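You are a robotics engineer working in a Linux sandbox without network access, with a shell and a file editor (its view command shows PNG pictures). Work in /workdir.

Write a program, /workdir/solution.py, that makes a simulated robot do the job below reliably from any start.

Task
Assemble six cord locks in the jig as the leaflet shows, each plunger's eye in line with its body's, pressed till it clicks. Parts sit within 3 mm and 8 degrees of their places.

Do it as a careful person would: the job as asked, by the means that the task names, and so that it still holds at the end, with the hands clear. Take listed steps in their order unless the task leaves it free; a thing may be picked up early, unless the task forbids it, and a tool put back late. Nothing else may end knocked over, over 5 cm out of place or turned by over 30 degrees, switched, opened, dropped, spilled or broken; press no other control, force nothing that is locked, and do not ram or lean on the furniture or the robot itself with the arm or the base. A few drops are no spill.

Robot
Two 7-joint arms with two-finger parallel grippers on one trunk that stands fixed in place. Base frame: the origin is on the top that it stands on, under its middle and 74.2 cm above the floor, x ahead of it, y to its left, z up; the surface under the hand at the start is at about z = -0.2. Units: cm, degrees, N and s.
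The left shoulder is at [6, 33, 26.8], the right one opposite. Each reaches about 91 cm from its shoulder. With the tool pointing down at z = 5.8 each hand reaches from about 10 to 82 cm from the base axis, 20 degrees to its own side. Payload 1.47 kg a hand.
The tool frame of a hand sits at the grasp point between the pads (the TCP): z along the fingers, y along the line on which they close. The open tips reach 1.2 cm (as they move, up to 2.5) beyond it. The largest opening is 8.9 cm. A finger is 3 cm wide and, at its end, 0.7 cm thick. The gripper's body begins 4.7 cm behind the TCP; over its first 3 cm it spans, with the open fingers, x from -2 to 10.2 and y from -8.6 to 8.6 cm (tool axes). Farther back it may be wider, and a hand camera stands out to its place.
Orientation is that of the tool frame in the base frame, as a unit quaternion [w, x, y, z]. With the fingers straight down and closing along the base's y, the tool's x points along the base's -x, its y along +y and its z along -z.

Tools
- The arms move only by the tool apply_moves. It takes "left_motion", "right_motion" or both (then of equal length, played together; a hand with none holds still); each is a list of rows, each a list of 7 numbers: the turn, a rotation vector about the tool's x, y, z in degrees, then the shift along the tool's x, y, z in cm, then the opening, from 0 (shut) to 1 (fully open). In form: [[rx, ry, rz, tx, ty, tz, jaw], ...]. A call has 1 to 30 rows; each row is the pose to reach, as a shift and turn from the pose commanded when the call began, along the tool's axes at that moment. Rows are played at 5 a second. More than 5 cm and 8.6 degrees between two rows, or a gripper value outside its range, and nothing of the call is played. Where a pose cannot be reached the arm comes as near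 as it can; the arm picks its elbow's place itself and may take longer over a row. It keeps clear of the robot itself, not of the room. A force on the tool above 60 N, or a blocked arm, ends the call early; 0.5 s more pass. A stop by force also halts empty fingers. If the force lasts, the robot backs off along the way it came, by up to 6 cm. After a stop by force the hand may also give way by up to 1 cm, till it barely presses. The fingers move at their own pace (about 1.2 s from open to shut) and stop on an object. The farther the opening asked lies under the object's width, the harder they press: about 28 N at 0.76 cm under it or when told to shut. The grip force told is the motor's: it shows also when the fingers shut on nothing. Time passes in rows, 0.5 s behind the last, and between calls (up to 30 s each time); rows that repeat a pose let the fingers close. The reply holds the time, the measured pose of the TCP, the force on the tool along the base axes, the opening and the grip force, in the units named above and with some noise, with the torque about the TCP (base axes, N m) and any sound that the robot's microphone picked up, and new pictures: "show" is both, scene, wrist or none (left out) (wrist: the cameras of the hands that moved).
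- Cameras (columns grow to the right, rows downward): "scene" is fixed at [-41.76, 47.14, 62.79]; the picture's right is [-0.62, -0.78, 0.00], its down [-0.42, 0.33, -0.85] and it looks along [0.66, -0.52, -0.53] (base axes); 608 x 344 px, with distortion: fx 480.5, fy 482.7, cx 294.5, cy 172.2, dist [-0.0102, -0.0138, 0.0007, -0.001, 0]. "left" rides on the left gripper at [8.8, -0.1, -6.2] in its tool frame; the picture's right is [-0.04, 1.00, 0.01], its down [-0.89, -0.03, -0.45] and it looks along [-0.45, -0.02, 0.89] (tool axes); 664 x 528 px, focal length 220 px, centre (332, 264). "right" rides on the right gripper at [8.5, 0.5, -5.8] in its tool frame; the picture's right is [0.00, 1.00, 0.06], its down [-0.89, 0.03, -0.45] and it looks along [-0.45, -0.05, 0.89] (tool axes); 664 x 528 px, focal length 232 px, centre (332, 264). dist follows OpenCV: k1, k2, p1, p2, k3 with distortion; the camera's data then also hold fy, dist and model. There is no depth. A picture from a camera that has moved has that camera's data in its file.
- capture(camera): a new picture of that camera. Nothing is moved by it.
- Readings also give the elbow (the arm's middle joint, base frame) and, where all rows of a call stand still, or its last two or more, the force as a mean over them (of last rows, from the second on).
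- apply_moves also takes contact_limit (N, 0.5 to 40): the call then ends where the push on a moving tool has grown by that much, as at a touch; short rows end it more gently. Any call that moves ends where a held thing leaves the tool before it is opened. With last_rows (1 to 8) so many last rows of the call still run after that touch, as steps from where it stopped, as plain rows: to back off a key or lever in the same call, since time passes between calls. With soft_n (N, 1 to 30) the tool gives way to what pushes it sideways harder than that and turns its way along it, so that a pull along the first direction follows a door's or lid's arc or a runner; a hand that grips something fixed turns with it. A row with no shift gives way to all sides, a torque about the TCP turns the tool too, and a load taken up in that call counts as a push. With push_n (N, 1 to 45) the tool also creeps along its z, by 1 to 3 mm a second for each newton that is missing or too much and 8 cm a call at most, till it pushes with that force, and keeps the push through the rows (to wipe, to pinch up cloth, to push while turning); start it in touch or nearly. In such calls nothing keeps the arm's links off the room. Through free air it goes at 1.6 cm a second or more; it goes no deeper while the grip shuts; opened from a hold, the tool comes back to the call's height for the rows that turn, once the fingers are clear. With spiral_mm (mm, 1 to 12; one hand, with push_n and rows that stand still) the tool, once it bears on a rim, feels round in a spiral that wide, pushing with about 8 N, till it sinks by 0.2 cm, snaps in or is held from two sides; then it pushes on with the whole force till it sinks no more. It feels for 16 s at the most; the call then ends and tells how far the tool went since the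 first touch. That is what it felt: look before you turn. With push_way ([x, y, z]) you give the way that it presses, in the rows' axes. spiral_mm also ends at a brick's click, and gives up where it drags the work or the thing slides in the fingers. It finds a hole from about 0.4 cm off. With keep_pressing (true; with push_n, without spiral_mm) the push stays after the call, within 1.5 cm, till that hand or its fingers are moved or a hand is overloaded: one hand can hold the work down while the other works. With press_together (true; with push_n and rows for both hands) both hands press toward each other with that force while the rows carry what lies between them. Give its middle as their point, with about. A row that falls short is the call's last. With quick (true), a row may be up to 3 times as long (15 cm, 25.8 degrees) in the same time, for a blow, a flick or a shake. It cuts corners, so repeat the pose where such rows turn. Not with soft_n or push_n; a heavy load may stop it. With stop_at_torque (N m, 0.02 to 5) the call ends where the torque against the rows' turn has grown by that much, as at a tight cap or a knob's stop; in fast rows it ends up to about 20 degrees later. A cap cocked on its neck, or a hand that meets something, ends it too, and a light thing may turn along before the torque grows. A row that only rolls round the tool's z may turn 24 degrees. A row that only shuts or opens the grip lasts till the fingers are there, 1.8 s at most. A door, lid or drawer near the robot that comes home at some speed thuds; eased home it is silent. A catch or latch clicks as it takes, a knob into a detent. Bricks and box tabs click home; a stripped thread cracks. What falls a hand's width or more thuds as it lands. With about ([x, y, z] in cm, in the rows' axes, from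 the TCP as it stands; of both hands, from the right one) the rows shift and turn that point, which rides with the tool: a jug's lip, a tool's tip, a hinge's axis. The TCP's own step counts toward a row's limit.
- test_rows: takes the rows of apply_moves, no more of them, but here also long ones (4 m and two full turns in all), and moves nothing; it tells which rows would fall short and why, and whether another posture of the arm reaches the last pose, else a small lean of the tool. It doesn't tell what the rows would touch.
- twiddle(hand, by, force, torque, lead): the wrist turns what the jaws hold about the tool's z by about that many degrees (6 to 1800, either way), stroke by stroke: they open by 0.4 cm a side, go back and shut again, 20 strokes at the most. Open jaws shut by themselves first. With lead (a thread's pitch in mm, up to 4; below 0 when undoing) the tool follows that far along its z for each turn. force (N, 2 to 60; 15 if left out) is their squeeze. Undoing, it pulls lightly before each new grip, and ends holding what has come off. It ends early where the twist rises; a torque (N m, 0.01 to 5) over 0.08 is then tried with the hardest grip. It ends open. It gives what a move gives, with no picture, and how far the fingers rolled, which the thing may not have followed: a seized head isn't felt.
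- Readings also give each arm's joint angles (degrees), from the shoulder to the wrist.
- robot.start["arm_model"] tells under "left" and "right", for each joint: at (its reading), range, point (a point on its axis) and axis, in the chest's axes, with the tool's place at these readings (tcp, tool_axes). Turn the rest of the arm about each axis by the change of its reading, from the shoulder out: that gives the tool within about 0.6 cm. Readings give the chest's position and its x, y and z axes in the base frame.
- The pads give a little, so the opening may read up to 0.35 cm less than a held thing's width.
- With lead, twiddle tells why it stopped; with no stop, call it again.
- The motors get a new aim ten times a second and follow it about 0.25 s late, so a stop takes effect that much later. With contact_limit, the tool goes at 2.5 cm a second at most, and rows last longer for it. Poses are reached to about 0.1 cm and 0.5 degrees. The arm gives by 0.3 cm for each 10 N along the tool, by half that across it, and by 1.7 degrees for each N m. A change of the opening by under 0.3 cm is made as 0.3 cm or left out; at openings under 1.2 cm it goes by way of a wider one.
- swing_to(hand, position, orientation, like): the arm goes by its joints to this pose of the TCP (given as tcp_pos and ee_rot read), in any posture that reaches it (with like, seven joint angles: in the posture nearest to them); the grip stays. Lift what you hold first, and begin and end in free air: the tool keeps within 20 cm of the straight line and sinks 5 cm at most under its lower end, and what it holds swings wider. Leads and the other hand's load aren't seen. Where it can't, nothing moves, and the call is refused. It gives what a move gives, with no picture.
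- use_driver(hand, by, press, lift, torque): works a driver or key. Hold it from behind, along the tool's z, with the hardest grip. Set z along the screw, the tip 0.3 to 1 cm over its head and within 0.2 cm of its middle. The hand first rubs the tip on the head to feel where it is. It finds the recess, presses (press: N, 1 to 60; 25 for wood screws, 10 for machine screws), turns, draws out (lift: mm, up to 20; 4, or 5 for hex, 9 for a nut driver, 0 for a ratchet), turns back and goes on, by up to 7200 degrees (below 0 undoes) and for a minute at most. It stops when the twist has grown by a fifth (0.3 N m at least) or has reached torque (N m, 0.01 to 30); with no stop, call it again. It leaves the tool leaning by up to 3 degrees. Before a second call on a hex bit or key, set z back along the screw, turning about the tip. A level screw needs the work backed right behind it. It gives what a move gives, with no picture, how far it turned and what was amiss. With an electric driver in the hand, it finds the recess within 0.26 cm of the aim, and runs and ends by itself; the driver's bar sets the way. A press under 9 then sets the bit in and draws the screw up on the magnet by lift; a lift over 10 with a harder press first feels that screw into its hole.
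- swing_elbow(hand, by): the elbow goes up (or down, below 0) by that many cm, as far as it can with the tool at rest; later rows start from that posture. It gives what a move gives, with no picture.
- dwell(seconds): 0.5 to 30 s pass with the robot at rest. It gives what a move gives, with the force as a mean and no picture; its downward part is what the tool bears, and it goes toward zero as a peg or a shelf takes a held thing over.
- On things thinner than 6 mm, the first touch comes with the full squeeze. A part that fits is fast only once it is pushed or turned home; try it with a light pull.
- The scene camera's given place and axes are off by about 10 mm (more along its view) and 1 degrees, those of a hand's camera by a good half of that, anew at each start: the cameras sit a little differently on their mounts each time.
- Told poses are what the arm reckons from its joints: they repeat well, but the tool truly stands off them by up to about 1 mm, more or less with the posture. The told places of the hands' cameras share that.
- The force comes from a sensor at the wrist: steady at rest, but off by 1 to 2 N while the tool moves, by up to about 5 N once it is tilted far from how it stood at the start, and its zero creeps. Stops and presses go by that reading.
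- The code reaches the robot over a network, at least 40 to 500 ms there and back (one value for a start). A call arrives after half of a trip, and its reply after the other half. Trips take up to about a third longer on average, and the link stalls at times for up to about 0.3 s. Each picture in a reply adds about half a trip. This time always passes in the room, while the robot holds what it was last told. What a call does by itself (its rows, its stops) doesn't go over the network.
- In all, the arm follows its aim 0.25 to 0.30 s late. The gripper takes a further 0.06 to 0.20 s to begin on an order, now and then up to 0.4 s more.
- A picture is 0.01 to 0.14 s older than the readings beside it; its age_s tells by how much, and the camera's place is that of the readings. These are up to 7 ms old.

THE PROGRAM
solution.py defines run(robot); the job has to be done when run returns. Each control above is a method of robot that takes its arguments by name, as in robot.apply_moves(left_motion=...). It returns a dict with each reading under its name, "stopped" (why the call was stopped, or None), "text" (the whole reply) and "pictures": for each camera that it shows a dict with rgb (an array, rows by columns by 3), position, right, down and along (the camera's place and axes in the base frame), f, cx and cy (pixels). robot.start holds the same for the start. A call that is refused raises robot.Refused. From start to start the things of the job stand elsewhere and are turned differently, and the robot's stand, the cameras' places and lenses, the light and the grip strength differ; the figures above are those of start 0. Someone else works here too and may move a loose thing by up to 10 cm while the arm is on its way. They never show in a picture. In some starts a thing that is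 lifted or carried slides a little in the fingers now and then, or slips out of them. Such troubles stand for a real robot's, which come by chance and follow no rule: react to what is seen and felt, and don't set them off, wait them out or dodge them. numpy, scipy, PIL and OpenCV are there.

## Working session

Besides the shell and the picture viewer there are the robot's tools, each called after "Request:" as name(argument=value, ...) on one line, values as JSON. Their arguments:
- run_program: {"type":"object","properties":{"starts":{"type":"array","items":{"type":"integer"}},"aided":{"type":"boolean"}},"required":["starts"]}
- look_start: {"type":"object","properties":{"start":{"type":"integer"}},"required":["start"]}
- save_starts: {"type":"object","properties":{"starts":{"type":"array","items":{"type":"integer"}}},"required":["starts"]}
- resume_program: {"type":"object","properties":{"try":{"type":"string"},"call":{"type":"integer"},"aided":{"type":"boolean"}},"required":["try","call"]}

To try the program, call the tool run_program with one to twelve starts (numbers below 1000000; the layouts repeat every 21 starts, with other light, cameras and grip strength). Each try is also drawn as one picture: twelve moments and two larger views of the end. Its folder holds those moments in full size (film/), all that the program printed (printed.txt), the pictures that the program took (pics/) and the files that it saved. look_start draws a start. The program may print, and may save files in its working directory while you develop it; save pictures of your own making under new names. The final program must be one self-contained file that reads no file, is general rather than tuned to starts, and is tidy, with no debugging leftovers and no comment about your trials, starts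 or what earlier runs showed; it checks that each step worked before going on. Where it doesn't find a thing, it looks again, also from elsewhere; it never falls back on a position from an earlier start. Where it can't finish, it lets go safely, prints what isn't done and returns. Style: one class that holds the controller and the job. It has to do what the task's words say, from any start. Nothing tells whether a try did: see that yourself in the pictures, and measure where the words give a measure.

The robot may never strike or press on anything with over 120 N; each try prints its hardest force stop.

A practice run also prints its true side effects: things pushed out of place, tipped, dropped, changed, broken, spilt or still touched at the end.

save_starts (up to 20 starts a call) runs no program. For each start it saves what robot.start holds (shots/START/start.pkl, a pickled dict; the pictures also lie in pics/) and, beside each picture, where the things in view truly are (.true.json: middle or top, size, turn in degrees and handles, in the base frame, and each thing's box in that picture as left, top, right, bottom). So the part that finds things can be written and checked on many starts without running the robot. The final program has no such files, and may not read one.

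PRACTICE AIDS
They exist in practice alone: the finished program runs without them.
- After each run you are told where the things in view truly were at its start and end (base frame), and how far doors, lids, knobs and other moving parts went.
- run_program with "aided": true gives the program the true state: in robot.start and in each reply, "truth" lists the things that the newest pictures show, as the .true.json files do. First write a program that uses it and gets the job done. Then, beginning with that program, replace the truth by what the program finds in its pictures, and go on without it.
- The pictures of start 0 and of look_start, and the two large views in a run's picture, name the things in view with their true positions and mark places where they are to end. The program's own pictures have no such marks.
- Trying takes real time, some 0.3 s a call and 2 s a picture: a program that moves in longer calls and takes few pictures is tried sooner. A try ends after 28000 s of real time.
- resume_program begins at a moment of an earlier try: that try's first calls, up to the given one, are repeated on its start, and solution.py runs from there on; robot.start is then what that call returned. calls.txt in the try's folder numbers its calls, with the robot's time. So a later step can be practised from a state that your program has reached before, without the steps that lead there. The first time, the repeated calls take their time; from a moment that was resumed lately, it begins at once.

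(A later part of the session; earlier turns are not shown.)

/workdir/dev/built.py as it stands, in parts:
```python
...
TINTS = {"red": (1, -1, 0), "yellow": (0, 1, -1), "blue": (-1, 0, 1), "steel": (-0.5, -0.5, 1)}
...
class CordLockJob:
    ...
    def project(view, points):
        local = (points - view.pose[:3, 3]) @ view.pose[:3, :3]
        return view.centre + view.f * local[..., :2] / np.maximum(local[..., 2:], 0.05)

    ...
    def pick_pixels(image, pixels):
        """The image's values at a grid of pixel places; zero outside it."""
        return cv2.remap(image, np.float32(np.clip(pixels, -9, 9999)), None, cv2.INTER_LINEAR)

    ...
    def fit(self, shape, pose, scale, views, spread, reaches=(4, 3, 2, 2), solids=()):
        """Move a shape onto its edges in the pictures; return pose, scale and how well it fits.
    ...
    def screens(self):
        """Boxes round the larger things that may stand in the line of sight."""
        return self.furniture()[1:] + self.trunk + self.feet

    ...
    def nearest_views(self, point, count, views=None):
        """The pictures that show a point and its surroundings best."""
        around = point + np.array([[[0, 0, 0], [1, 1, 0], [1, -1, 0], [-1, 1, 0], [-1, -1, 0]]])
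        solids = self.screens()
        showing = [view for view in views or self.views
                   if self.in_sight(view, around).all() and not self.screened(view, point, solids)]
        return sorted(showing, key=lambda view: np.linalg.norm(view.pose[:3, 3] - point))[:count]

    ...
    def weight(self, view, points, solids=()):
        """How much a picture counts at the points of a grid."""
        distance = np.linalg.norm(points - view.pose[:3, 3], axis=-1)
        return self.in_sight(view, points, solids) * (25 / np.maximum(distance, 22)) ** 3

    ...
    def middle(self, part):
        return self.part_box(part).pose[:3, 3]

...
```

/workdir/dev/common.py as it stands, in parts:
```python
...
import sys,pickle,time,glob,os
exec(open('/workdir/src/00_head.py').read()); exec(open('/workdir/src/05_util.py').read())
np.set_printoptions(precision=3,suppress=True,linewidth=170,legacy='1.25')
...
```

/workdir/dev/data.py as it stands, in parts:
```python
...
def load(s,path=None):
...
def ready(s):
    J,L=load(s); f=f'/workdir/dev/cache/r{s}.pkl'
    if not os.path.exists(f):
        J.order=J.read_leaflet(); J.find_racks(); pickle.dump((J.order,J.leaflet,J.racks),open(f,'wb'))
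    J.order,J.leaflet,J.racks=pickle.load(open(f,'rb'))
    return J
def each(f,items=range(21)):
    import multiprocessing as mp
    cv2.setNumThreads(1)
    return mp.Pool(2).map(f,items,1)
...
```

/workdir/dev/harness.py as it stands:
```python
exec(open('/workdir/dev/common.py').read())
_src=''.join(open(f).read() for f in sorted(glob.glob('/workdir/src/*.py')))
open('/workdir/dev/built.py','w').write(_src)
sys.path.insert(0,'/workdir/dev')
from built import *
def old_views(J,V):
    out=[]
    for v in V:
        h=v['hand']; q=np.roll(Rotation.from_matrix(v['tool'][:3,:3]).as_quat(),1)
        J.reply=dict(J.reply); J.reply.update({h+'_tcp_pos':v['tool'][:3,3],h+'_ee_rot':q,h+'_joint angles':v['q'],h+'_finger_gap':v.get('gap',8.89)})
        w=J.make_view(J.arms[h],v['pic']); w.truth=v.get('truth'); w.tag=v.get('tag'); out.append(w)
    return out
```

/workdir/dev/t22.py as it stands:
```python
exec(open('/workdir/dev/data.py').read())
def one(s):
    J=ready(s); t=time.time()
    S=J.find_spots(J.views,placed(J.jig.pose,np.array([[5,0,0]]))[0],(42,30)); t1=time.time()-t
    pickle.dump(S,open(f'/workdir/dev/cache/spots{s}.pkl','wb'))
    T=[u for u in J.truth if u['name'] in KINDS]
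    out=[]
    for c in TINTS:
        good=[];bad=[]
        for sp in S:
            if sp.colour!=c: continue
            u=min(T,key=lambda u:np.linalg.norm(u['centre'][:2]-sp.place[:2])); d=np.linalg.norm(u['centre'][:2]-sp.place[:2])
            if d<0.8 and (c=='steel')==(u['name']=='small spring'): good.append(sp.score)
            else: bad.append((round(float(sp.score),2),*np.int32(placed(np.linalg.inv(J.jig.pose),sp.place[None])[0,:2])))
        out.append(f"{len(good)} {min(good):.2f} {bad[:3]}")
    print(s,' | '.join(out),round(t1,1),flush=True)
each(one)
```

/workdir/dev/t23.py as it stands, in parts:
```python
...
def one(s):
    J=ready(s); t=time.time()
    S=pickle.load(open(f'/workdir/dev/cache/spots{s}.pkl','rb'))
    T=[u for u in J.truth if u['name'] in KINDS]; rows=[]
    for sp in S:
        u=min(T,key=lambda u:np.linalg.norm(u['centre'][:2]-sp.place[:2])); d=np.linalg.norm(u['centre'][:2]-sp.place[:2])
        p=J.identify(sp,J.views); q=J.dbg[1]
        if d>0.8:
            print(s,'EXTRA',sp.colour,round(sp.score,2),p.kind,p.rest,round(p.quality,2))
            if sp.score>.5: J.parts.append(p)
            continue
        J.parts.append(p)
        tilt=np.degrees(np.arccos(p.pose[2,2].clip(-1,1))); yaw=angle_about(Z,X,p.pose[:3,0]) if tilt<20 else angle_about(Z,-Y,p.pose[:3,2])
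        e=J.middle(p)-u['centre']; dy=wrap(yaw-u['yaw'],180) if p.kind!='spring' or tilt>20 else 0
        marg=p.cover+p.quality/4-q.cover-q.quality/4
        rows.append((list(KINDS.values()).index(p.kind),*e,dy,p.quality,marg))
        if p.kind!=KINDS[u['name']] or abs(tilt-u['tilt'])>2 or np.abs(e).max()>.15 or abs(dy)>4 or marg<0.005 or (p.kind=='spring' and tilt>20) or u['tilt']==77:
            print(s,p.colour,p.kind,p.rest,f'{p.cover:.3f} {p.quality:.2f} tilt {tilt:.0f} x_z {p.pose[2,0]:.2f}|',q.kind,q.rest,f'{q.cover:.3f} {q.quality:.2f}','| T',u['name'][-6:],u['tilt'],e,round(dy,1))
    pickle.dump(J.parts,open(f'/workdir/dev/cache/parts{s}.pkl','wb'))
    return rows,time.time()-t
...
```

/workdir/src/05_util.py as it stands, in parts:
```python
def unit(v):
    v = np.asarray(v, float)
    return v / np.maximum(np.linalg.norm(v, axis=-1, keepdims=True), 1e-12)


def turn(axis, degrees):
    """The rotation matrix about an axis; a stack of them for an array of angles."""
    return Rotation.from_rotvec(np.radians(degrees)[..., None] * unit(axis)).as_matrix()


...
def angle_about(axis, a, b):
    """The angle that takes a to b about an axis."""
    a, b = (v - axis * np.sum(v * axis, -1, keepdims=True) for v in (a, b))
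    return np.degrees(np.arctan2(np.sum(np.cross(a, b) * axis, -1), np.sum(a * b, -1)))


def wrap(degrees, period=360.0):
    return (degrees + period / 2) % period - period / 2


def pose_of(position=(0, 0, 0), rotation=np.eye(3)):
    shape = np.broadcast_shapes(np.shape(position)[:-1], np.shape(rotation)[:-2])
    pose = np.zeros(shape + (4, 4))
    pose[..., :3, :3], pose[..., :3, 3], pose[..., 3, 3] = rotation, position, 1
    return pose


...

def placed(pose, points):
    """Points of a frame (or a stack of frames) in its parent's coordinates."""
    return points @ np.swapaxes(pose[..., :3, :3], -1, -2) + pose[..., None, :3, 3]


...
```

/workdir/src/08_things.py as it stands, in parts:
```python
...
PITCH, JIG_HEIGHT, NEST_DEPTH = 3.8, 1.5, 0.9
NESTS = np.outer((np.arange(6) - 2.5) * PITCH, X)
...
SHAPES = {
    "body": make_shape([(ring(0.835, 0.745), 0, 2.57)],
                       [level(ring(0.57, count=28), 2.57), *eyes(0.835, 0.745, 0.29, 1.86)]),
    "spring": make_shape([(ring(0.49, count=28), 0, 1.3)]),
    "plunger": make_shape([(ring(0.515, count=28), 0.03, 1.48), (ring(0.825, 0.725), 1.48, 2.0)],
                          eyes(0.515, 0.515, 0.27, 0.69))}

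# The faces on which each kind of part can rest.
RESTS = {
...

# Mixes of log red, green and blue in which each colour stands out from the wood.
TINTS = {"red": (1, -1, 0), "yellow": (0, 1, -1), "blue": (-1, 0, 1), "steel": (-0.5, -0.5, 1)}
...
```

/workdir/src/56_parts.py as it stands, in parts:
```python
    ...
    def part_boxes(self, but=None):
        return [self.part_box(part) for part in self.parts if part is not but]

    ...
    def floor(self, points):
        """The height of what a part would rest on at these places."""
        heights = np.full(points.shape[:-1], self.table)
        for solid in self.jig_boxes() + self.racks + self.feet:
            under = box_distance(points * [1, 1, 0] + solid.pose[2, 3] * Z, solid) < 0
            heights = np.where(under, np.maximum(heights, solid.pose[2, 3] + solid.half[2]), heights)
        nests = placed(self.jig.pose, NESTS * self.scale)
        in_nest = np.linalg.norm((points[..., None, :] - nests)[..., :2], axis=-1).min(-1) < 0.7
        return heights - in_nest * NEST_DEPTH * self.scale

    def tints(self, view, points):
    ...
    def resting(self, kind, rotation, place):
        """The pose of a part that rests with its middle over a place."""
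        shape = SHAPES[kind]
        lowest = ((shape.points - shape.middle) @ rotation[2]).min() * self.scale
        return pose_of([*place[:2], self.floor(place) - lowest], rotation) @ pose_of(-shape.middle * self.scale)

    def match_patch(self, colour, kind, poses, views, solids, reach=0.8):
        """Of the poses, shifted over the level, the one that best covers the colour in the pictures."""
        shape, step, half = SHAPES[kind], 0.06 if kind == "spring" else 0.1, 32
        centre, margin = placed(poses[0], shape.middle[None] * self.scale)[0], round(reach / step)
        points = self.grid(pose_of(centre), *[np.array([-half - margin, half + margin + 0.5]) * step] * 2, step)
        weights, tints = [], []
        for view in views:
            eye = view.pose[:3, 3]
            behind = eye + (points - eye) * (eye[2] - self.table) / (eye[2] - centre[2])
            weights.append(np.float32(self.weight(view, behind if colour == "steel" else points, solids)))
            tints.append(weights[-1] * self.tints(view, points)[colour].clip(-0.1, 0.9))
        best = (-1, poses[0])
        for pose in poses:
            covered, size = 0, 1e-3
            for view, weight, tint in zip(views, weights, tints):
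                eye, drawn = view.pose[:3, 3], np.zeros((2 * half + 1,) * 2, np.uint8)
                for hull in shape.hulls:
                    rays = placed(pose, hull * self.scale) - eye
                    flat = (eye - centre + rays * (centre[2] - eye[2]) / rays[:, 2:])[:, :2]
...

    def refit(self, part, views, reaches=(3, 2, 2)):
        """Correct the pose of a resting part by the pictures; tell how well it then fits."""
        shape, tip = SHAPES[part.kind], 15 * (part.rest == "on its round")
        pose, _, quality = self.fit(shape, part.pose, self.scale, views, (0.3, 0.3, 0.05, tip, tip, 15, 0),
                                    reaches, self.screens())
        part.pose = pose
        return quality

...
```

View /workdir/pics/a.png

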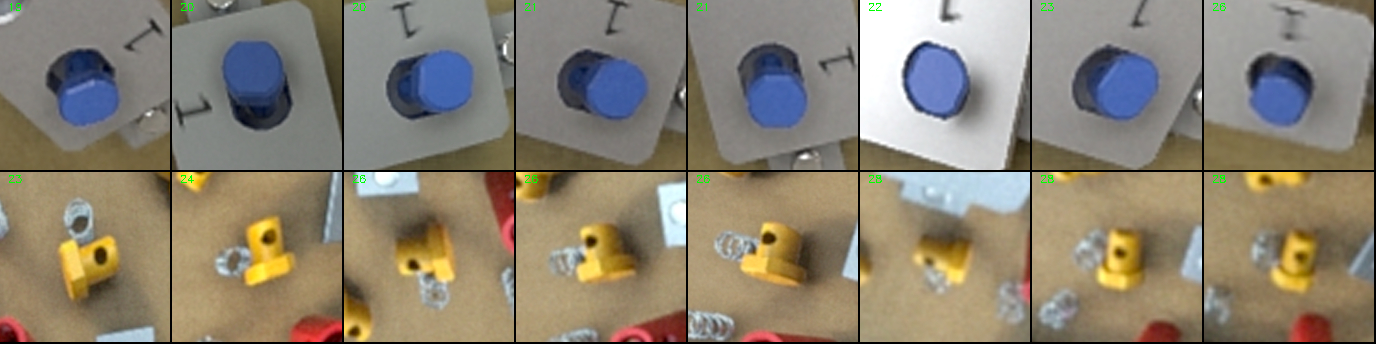

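```bash
cd /workdir && python3 - <<'EOF'
p='/workdir/src/08_things.py'; s=open(p).read()
a=s.index('# The faces on which'); b=s.index('# Mixes of log')
s=s[:a]+'''# Holes that stand out from the wall on both sides: middle, the way it faces, step to the wall.
MARKS = {"body": np.array([[(0, 0, 2.57), Z, 0.7 * X]]
                          + [[(0, side * 0.72, 1.86), side * Y, 0.47 * Z] for side in (1, -1)]
                          + [[(0, side * 0.66, 1.86), -side * Y, 0.42 * X] for side in (1, -1)]),
         "plunger": np.array([[(0, side * 0.47, 0.69), side * Y, 0.45 * Z] for side in (1, -1)])}

# The angles between its axis and the vertical at which each kind of part can rest.
TILTS = {"body": (0, 90), "spring": (0, 90), "plunger": (0, 81, 180)}

'''+s[b:]
open(p,'w').write(s)
p='/workdir/src/05_util.py'; s=open(p).read()
s=s.replace('def pose_of(','''def tilt(pose):
    """The angle between a frame's z and the vertical."""
    return np.degrees(np.arccos(np.clip(pose[..., 2, 2], -1, 1)))


def pose_of(''').replace('def placed(','''def spun(pose, degrees):
    """The pose turned about its own z."""
    return pose @ pose_of(rotation=turn(Z, degrees))


def placed(''')
open(p,'w').write(s)
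p='/workdir/src/56_parts.py'; s=open(p).read()
s=s.replace('''        nests = placed(self.jig.pose, NESTS * self.scale)
        in_nest = np.linalg.norm((points[..., None, :] - nests)[..., :2], axis=-1).min(-1) < 0.7
        return heights - in_nest * NEST_DEPTH * self.scale
''','        return heights\n')
s=s.replace('''        return pose_of([*place[:2], self.floor(place) - lowest], rotation) @ pose_of(-shape.middle * self.scale)
''','''        in_nest = np.linalg.norm((placed(self.jig.pose, NESTS * self.scale) - place)[:, :2], axis=1).min() < 0.7
        height = self.floor(place) - lowest - (in_nest and abs(rotation[2, 2]) > 0.9) * NEST_DEPTH * self.scale
        return pose_of([*place[:2], height], rotation) @ pose_of(-shape.middle * self.scale)
''').replace("clip(-0.1, 0.9)","clip(-0.1, 0.6)")
s=s[:s.index('    def refit(')]+'''    def face_the_marks(self, part, views):
        """Turn a part about its axis, and a body end over end, to where the pictures show its holes."""
        middle, (holes, facings, steps) = SHAPES[part.kind].middle, MARKS[part.kind].transpose(1, 0, 2)
        poses = spun(part.pose, np.arange(-90, 90, 3.0))
        if part.kind == "body":
            poses = np.r_[poses, poses @ pose_of(2 * middle * self.scale, turn(X, 180))]
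        score = 0
        for view in views:
            places = [placed(poses, (holes + side * steps) * self.scale) for side in (0, 1, -1)]
            hole, *walls = (np.log(self.pick_pixels(view.rgb, self.project(view, place)) + 15.0) for place in places)
            contrast = np.sqrt(np.sum((hole - walls[0]) * (hole - walls[1]), axis=2).clip(0))
            square = np.sum(unit(view.pose[:3, 3] - places[0]) * (facings @ poses[:, :3, :3].transpose(0, 2, 1)), 2)
            score = score + np.sum(contrast * np.clip(square - 0.3, 0, 0.25)
                                   * self.weight(view, places[0], self.screens()), axis=1)
        part.pose = poses[np.argmax(score)]
        roll = wrap(angle_about(part.pose[:3, 2], part.pose[:3, 1], Z), 180)
        if 45 < tilt(part.pose) < 135 and abs(roll) < 25:
            part.pose = spun(part.pose, roll)

    def refit(self, part, views):
        """Correct the pose of a resting part by the pictures; tell how well it then fits."""
        for reaches in ((3, 2), (2, 2)):
            self.face_the_marks(part, views)
            part.pose, _, quality = self.fit(SHAPES[part.kind], part.pose, self.scale, views[:8],
                                             (0.3, 0.3, 0.05, 0, 0, 8, 0), reaches, self.screens())
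        return quality

    def identify(self, spot, views):
        """The part that lies at a spot: its kind and its pose."""
        views = self.nearest_views(spot.place + 0.5 * Z, 16, views)
        steel, guesses = spot.colour == "steel", []
        solids = self.screens() + self.part_boxes()
        for kind in ("spring",) if steel else ("body", "plunger"):
            for lean in TILTS[kind]:
                yaws = [0] if lean % 180 == 0 else range(0, 360 if kind == "plunger" else 180, 10)
                poses = [self.resting(kind, turn(Z, yaw) @ turn(X, lean), spot.place) for yaw in yaws]
                cover, pose = self.match_patch(spot.colour, kind, poses, views[:8], solids)
                guesses.append(Record(kind=kind, colour=spot.colour, pose=pose, cover=cover, quality=0))
        most = max(guess.cover for guess in guesses) + 1e-9
        for guess in guesses:
            guess.cover /= most
            if guess.cover > 0.8 and not steel:
                guess.quality = self.refit(guess, views)
        self.dbg = sorted(guesses, key=lambda guess: -guess.cover - guess.quality)
        return self.dbg[0]
'''
open(p,'w').write(s)
p='/workdir/dev/t23.py'; s=open(p).read()
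s=s.replace("p.rest","round(tilt(p.pose))").replace("q.rest","round(tilt(q.pose))").replace("tilt=np.degrees(np.arccos(p.pose[2,2].clip(-1,1)))","tl=tilt(p.pose)").replace("tilt<20","tl<20").replace("tilt>20","tl>20").replace("abs(tilt-","abs(tl-").replace(" tilt {tilt:.0f}","").replace("/4","").replace("marg<0.005","marg<0.05").replace("abs(dy)>4","abs(dy)>7")
open(p,'w').write(s)
EOF
python3 dev/t22.py | sort -n | grep '^12'; python3 dev/t23.py | sort -n
```

```text
12 4 0.72 [] | 4 0.77 [] | 4 0.49 [] | 6 0.18 [(0.1, -37, 17), (0.08, -36, 24), (0.06, 1, -7)] 5.8
0 126 [ 0.004 -0.005  0.004  0.761  0.691  0.414] [ 0.037  0.034  0.038 22.869  0.074  0.096] [ -0.108  -0.073  -0.104 -59.559   0.488   0.088]
0 EXTRA steel 0.04 spring 0 0
[20, 19, 18, 19, 19, 18, 18, 18, 20, 19, 19, 19, 20, 19, 19, 19, 17, 18, 19, 20, 19]
1 126 [ 0.015 -0.009 -0.014 -0.04   0.     0.08 ] [0.039 0.035 0.04  0.54  0.    0.027] [-0.068 -0.081 -0.084 -6.     0.     0.014]
1 blue body 0 0.929 0.55 x_z 0.00| plunger 0 1.000 0.28 | T k body 0 [ 0.028  0.054 -0.002] -34.0
1 blue body 0 0.958 0.63 x_z 0.00| plunger 0 1.000 0.31 | T k body 0 [0.067 0.017 0.007] -39.1
1 red body 0 1.000 0.54 x_z 0.00| plunger 180 0.876 0.36 | T k body 0 [ 0.014 -0.042 -0.005] 46.3
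1 steel spring 0 1.000 0.00 x_z 0.00| spring 90 0.955 0.00 | T spring 0 [-0.002  0.042  0.04 ] 0
1 steel spring 0 1.000 0.00 x_z 0.00| spring 90 0.957 0.00 | T spring 0 [ 0.067 -0.049  0.04 ] 0
1 steel spring 0 1.000 0.00 x_z 0.00| spring 90 0.964 0.00 | T spring 0 [ 0.047 -0.021  0.04 ] 0
2 122 [ 0.005 -0.011  0.01   0.065  0.644  0.503] [0.036 0.035 0.037 6.69  0.054 0.105] [ -0.104  -0.085  -0.073 -50.315   0.496   0.271]
2 red body 0 1.000 0.52 x_z 0.00| plunger 0 0.917 0.28 | T k body 0 [-0.027 -0.037  0.009] 70.6
2 red body 0 1.000 0.57 x_z 0.00| plunger 180 0.881 0.38 | T k body 0 [ 0.019 -0.021  0.007] -42.2
2 steel spring 0 1.000 0.00 x_z 0.00| spring 90 0.950 0.00 | T spring 0 [-0.04  -0.006 -0.065] 0
3 blue body 0 0.973 0.58 x_z 0.00| plunger 0 1.000 0.39 | T k body 0 [0.071 0.014 0.004] 34.6
3 blue body 0 1.000 0.58 x_z 0.00| plunger 0 0.984 0.23 | T k body 0 [ 0.005 -0.035 -0.026] -42.6
3 red body 0 1.000 0.53 x_z 0.00| plunger 0 0.964 0.27 | T k body 0 [-0.023  0.023 -0.037] 42.9
3 red body 0 1.000 0.55 x_z 0.00| plunger 0 0.958 0.30 | T k body 0 [ 0.012 -0.01   0.011] 52.4
3 steel spring 0 1.000 0.00 x_z 0.00| spring 90 0.958 0.00 | T spring 0 [ 0.09  -0.02  -0.057] 0
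3 yellow body 0 1.000 0.58 x_z 0.00| plunger 180 0.870 0.38 | T k body 0 [-0.009  0.062  0.032] -47.9
3 yellow plunger 81 1.000 0.51 x_z 0.94| body 90 0.919 0.32 | T lunger 77 [0.047 0.021 0.079] -50.3
4 steel spring 0 1.000 0.00 x_z 0.00| spring 90 0.955 0.00 | T spring 0 [ 0.049  0.044 -0.084] 0
4 steel spring 0 1.000 0.00 x_z 0.00| spring 90 0.958 0.00 | T spring 0 [ 0.045 -0.038 -0.084] 0
4 yellow body 0 1.000 0.65 x_z 0.00| plunger 180 0.857 0.36 | T k body 0 [ 0.056  0.041 -0.029] 7.6
5 EXTRA blue 0.84 plunger 81 0.67
5 steel spring 0 1.000 0.00 x_z 0.00| spring 90 0.957 0.00 | T spring 0 [ 0.025  0.023 -0.03 ] 0
5 steel spring 90 1.000 0.00 x_z 0.00| spring 0 0.870 0.00 | T spring 90 [-0.013 -0.073  0.003] 1.0
6 EXTRA red 1.07 plunger 81 0.64
6 EXTRA steel 0.09 spring 0 0
6 EXTRA steel 0.16 spring 0 0
6 steel spring 0 1.000 0.00 x_z 0.00| spring 90 0.962 0.00 | T spring 0 [0.07  0.035 0.017] 0
6 yellow body 0 1.000 0.59 x_z 0.00| plunger 0 0.943 0.33 | T k body 0 [ 0.014 -0.025  0.02 ] 83.0
7 EXTRA steel 0.06 spring 90 0
7 blue body 0 0.984 0.61 x_z 0.00| plunger 0 1.000 0.28 | T k body 0 [ 0.043 -0.045  0.01 ] -49.2
8 EXTRA steel 0.04 spring 90 0
8 EXTRA steel 0.1 spring 90 0
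8 yellow body 0 1.000 0.54 x_z 0.00| plunger 180 0.836 0.34 | T k body 0 [ 0.078 -0.058  0.073] -59.6
9 EXTRA red 0.98 plunger 81 0.57
9 red body 0 1.000 0.49 x_z 0.00| plunger 0 0.953 0.45 | T k body 0 [ 0.057 -0.036 -0.039] 51.7
9 steel spring 0 1.000 0.00 x_z 0.00| spring 90 0.986 0.00 | T spring 0 [ 0.147  0.077 -0.045] 0
9 yellow body 0 1.000 0.56 x_z 0.00| plunger 0 0.879 0.30 | T k body 0 [ 0.012 -0.027 -0.009] -49.3
10 blue body 0 0.955 0.65 x_z 0.00| plunger 0 1.000 0.25 | T k body 0 [-0.006 -0.068 -0.038] 17.4
11 blue body 0 0.922 0.59 x_z 0.00| plunger 0 1.000 0.37 | T k body 0 [ 0.043 -0.034 -0.058] -41.0
11 yellow body 0 1.000 0.59 x_z 0.00| plunger 180 0.833 0.36 | T k body 0 [-0.042  0.037 -0.003] -54.7
12 EXTRA steel 0.06 spring 90 0
12 EXTRA steel 0.08 spring 90 0
12 EXTRA steel 0.1 spring 90 0
12 blue plunger 0 1.000 0.57 x_z 0.00| body 0 0.814 0.33 | T lunger 0 [-0.021 -0.025 -0.049] 22.9
12 steel spring 0 1.000 0.00 x_z 0.00| spring 90 0.958 0.00 | T spring 0 [-0.043  0.03  -0.02 ] 0
13 EXTRA steel 0.07 spring 0 0
13 blue body 0 0.957 0.60 x_z 0.00| plunger 0 1.000 0.41 | T k body 0 [-0.048  0.004 -0.104] -42.5
13 steel spring 0 1.000 0.00 x_z 0.00| spring 90 0.954 0.00 | T spring 0 [ 0.008 -0.037 -0.012] 0
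13 steel spring 0 1.000 0.00 x_z 0.00| spring 90 0.956 0.00 | T spring 0 [-0.045 -0.01  -0.012] 0
13 steel spring 90 1.000 0.00 x_z 0.00| spring 0 0.838 0.00 | T spring 90 [-0.062 -0.042  0.017] -6.0
13 yellow body 0 1.000 0.63 x_z 0.00| plunger 180 0.890 0.40 | T k body 0 [-0.033 -0.02  -0.016] 38.6
15 steel spring 0 1.000 0.00 x_z 0.00| spring 90 0.981 0.00 | T spring 0 [-0.034  0.093  0.022] 0
15 yellow body 0 1.000 0.61 x_z 0.00| plunger 180 0.831 0.38 | T k body 0 [-0.064 -0.012  0.048] 56.8
16 red body 0 1.000 0.54 x_z 0.00| plunger 180 0.868 0.37 | T k body 0 [ 0.048  0.041 -0.067] 48.1
16 yellow plunger 81 1.000 0.50 x_z -0.88| plunger 0 0.881 0.34 | T lunger 77 [ 0.044  0.013 -0.073] 48.6
17 steel spring 0 1.000 0.00 x_z 0.00| spring 90 0.950 0.00 | T spring 0 [-0.024 -0.04   0.031] 0
18 blue body 0 0.895 0.54 x_z 0.00| plunger 0 1.000 0.34 | T k body 0 [-0.007  0.011  0.   ] -53.5
18 yellow body 0 1.000 0.55 x_z 0.00| plunger 0 0.962 0.25 | T k body 0 [-0.052  0.054  0.027] 58.4
18 yellow body 0 1.000 0.67 x_z 0.00| plunger 180 0.869 0.46 | T k body 0 [-0.012  0.05   0.019] -31.9
19 EXTRA red 0.77 plunger 81 0.67
19 EXTRA steel 0.08 spring 90 0
19 blue body 0 0.943 0.63 x_z 0.00| plunger 0 1.000 0.34 | T k body 0 [-0.022 -0.011  0.054] 71.1
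20 EXTRA steel 0.08 spring 90 0
20 EXTRA yellow 0.16 body 90 0.07
20 steel spring 0 1.000 0.00 x_z 0.00| spring 90 0.958 0.00 | T spring 0 [ 0.014 -0.028 -0.044] 0
20 yellow body 0 1.000 0.69 x_z 0.00| plunger 180 0.852 0.33 | T k body 0 [ 0.053 -0.061 -0.012] 10.1
```

```bash
cd /workdir && cat > dev/t26.py <<'EOF'
exec(open('/workdir/dev/data.py').read())
def one(s):
    J=ready(s); P=pickle.load(open(f'/workdir/dev/cache/parts{s}.pkl','rb')); out=[]
    for part in P:
        u=min(J.truth,key=lambda u:np.linalg.norm(u['centre']-J.middle(part)))
        if part.kind!='body': continue
        views=J.nearest_views(J.middle(part),16)
        pose=pose_of(part.pose[:3,3],turn(Z,u['yaw']))
        holes,facings,steps=MARKS['body'].transpose(1,0,2)
        poses=spun(pose,np.arange(-90,90,3.)); rec=[]
        for view in views:
            places=[placed(poses,(holes+side*steps)*J.scale) for side in (0,1,-1)]
            c=np.array([np.log(J.pick_pixels(view.rgb,J.project(view,place))+15.0) for place in places])
            sq=np.sum(unit(view.pose[:3,3]-places[0])*(facings@poses[:,:3,:3].transpose(0,2,1)),2)
            rec.append((c,sq,J.weight(view,places[0],J.screens())))
        out.append((part.colour,*map(np.array,zip(*rec))))
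    return out
pickle.dump(sum(each(one),[]),open('/tmp/marks.pkl','wb'))
EOF
python3 dev/t26.py; cat > dev/t27.py <<'EOF'
exec(open('/workdir/dev/harness.py').read())
D=pickle.load(open('/tmp/marks.pkl','rb')); A=np.arange(-90,90,3.)
def ev(name,f):
    e=np.array([A[np.argmax(ndimage.gaussian_filter1d(f(*d).sum((0,2)),1.5,mode='wrap'))] for d in D]); print(name,(abs(e)>7).sum(),(abs(e)>16).sum(),np.std(e[abs(e)<16]).round(1))
W=lambda sq,w: np.clip(sq-.3,0,.25)*w
def anyc(c): return np.sqrt(np.sum((c[:,0]-c[:,1])*(c[:,0]-c[:,2]),-1).clip(0))
def low(c,mix): v=c@np.array(mix); return (np.minimum(v[:,1],v[:,2])-v[:,0])
def lowm(c,mix): v=c@np.array(mix); return ((v[:,1]+v[:,2])/2-v[:,0])
near=np.array([0,1,1,0,0]); far=np.array([0,0,0,1,1])
ev('any near',lambda k,c,sq,w: anyc(c)*W(sq,w)*near)
ev('dark near',lambda k,c,sq,w: low(c,[1,1,1]).clip(0)*W(sq,w)*near)
ev('dark near signed',lambda k,c,sq,w: low(c,[1,1,1])*W(sq,w)*near)
ev('tint far',lambda k,c,sq,w: low(c,TINTS[k]).clip(0)*W(sq,w)*far)
ev('tint all',lambda k,c,sq,w: low(c,TINTS[k]).clip(0)*W(sq,w)*(far+near))
for g in (0.5,1,2):
    ev(f'any near+tint far {g}',lambda k,c,sq,w: (anyc(c)*near+g*low(c,TINTS[k]).clip(0)*far)*W(sq,w))
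    ev(f'dark near+tint all {g}',lambda k,c,sq,w: (low(c,[.5,.5,.5]).clip(0)*near+g*low(c,TINTS[k]).clip(0)*(far+near))*W(sq,w))
    ev(f'dark all+tint all {g}',lambda k,c,sq,w: (low(c,[.5,.5,.5]).clip(0)+g*low(c,TINTS[k]).clip(0))*(far+near)*W(sq,w))
EOF
python3 dev/t27.py
```

```text
any near 27 0 5.9
dark near 36 0 6.8
dark near signed 52 5 7.8
tint far 28 4 5.7
tint all 20 1 5.0
any near+tint far 0.5 17 0 5.0
dark near+tint all 0.5 14 0 5.0
dark all+tint all 0.5 67 59 4.5
any near+tint far 1 15 0 4.7
dark near+tint all 1 12 0 4.5
dark all+tint all 1 38 32 4.0
any near+tint far 2 19 1 5.0
dark near+tint all 2 13 0 4.5
dark all+tint all 2 18 5 4.6
```

```bash
cd /workdir && grep -l push_n dev/e*.py runs/*/solution.py; tail -32 runs/016_start0/solution.py; cut -c1-230 runs/016_start0/printed.txt | head -40
```

```text
dev/e4.py
dev/e6.py
runs/013_start0/solution.py
runs/015_start0/solution.py
runs/016_start0/solution.py
runs/018_start0/solution.py
runs/019_start0/solution.py
        t=s.tool_pose(a); return np.r_[t[:3,3]-goal[:3,3],turn_vector(t[:3,:3]@goal[:3,:3].T)]
    def trim(s,a,goal,n=2,say=False):
        for _ in range(n):
            if say: print('  err',s.err(a,goal))
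            s.slide(a,goal@np.linalg.inv(s.tool_pose(a))@a.aim,1.5)
        if say: print('  err',s.err(a,goal))
    def say(s,a,tag):
        r=s.reply; print(tag,'t',r['time_s'],s.tool_pose(a)[:3,3],'aimz',round(a.aim[2,3],2),'F',r[a.hand+'_ft_force'],'gap',r[a.hand+'_finger_gap'],r[a.hand+'_grasp_force'],(r['stopped'] or '')[:60],{k:v for k,v in r.items() if k not in s.robot.start and k not in('stopped','text') and 'allow' not in k and 'mean' not in k and 'stopped' not in k})
    def snap(s,a,tag):
        v=s.look(a); v.tag=tag; v.truth=s.reply.get('truth'); s.kept.append(v); return v
    def near(s,p,r=1.5):
        for t in s.reply.get('truth',[]):
            if np.linalg.norm(np.array(t['centre'][:2])-p[:2])<r: print('   T',t['name'][-7:],t['centre'],t['yaw'],t['tilt'],t['foot_top_z'])
    def save(s): pickle.dump(s.kept,open('kept.pkl','wb'))
def run(robot):
    s=Exp(robot); s.setup(); a=s.arms['left']; k=s.scale; N=s.nest(1); top=1.269-.88+2.6*k
    def see(tag): s.snap(a,tag); print(tag); s.near(N[:3,3])
    try:
        Q=raised(N,4.0-N[2,3]+2.45)@pose_of(rotation=turn(Z,180)@POINTING_DOWN)
        s.set_gap(a,0); print(s.travel(a,raised(Q,4))); see('start')
        s.trim(a,raised(Q,.1),1)
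        for f in (10,18,25,32,38,44):
            d=s.err(a,Q); d=a.aim[:3,:3].T@[-d[0],-d[1],0]
            s.reply=robot.apply_moves(left_motion=[[0,0,0,*d,0]]*5,push_n=f); s.say(a,'push')
        see('pressed')
        s.reply=robot.apply_moves(left_motion=[[0,0,0,0,0,-i*.8,0] for i in range(1,6)]); s.say(a,'up'); a.aim=s.told_pose(a); s.set_gap(a,2.6); see('up')
        Q=raised(Q,-.55); s.trim(a,raised(Q,1),1); s.trim(a,Q,1); s.set_gap(a,1); s.say(a,'grip'); see('grip')
        s.slide(a,a.aim@pose_of(rotation=turn(Z,-8))); s.say(a,'turn'); print(s.reply['left_wrist_torque']); see('turned')
        s.set_gap(a,2.6); s.slide(a,raised(a.aim,4),1); s.set_gap(a,6); see('after')
        R=turn(Z,5)@POINTING_DOWN; s.travel(a,pose_of(N[:3,3]+[2,0,7],R)); see('side')
        R=turn(Z,5)@turn(Y,-35)@POINTING_DOWN; s.travel(a,pose_of(N[:3,3]+[0,0,7],R)); see('low')
    finally: s.save()
True
start
   T ck body [23.7, 17.6, 1.6] 95.0 0 [0.4, 2.9]
   T plunger [23.7, 17.7, 3.0] -89.0 0 [2.0, 4.0]
push t 162.6 [23.877 17.452  6.381] aimz 6.57 F [-0.4, 1.1, 8.8] gap 0.0 21.9  {}
push t 164.4 [23.917 17.483  6.352] aimz 6.57 F [-1.5, 0.8, 17.7] gap 0.0 22.5  {}
push t 166.2 [23.938 17.504  6.332] aimz 6.57 F [-1.4, 0.7, 24.2] gap 0.0 22.3  {}
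push t 168.0 [23.818 17.504  6.212] aimz 6.57 F [-0.3, 0.6, 29.0] gap 0.0 22.2  {'heard': 'snap'}
push t 169.8 [23.858 17.494  6.192] aimz 6.57 F [-1.5, 2.5, 39.3] gap 0.0 22.4  {}
push t 171.7 [23.869 17.535  6.172] aimz 6.57 F [-1.6, 3.5, 46.8] gap 0.0 21.9  {}
pressed
   T ck body [23.8, 17.6, 1.6] 95.0 1 [0.3, 2.8]
   T plunger [23.8, 17.6, 2.8] -89.0 1 [1.8, 3.8]
up t 174.6 [23.146 18.295  8.335] aimz 6.57 F [0.1, 0.5, 0.1] gap 0.0 23.3  {}
up
   T ck body [23.8, 17.6, 1.6] 95.0 0 [0.4, 2.9]
   T plunger [23.8, 17.6, 2.9] -88.0 0 [1.9, 3.9]
grip t 181.9 [23.809 17.645  5.882] aimz 5.92 F [0.0, 0.6, 0.7] gap 1.48 15.4  {}
grip
   T ck body [23.8, 17.6, 1.6] 98.0 1 [0.4, 2.9]
   T plunger [23.8, 17.6, 2.9] -85.0 1 [1.9, 3.9]
turn t 184.2 [23.809 17.635  5.881] aimz 5.92 F [-0.3, 0.7, 0.5] gap 1.48 15.2  {}
[-0.13, 0.01, -0.02]
turned
   T ck body [23.8, 17.6, 1.6] 106.0 1 [0.4, 2.9]
   T plunger [23.8, 17.6, 2.9] -77.0 1 [1.9, 3.9]
after
   T ck body [23.8, 17.6, 1.6] 101.0 0 [0.4, 2.9]
   T plunger [23.8, 17.6, 2.9] -82.0 0 [1.9, 3.9]
side
   T ck body [23.8, 17.6, 1.6] 101.0 0 [0.4, 2.9]
   T plunger [23.8, 17.6, 2.9] -82.0 0 [1.9, 3.9]
REFUSED it found no way there; nothing moved {'hand': 'left', 'position': [23.762029621781892, 17.61941469165529, 8.269], 'like': [-11.42376081140273, -57.07324723313904, 67.46389966464439, 165.390513340509, -130.22263513214187, -
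REFUSED it found no way there; nothing moved {'hand': 'left', 'position': [23.762029621781892, 17.61941469165529, 8.269], 'like': [2.407405703325738, -13.444638728146153, 91.3080223893514, 165.1310564662445, 131.36518891340137, -2
REFUSED it found no way there; nothing moved {'hand': 'left', 'position': [23.762029621781892, 17.61941469165529, 8.269], 'like': [-8.55765332565486, -48.044224627277686, 70.2167012408587, 162.18651128075444, -146.4147479769334, -
REFUSED it found no way there; nothing moved {'hand': 'left', 'position': [23.762029621781892, 17.61941469165529, 8.269], 'like': [-0.8825864496368864, -22.400033587573066, 89.83689851497132, 161.99911458140585, 147.466373977404, 
low
   T ck body [23.8, 17.6, 1.6] 101.0 0 [0.4, 2.9]
   T plunger [23.8, 17.6, 2.9] -82.0 0 [1.9, 3.9]
```

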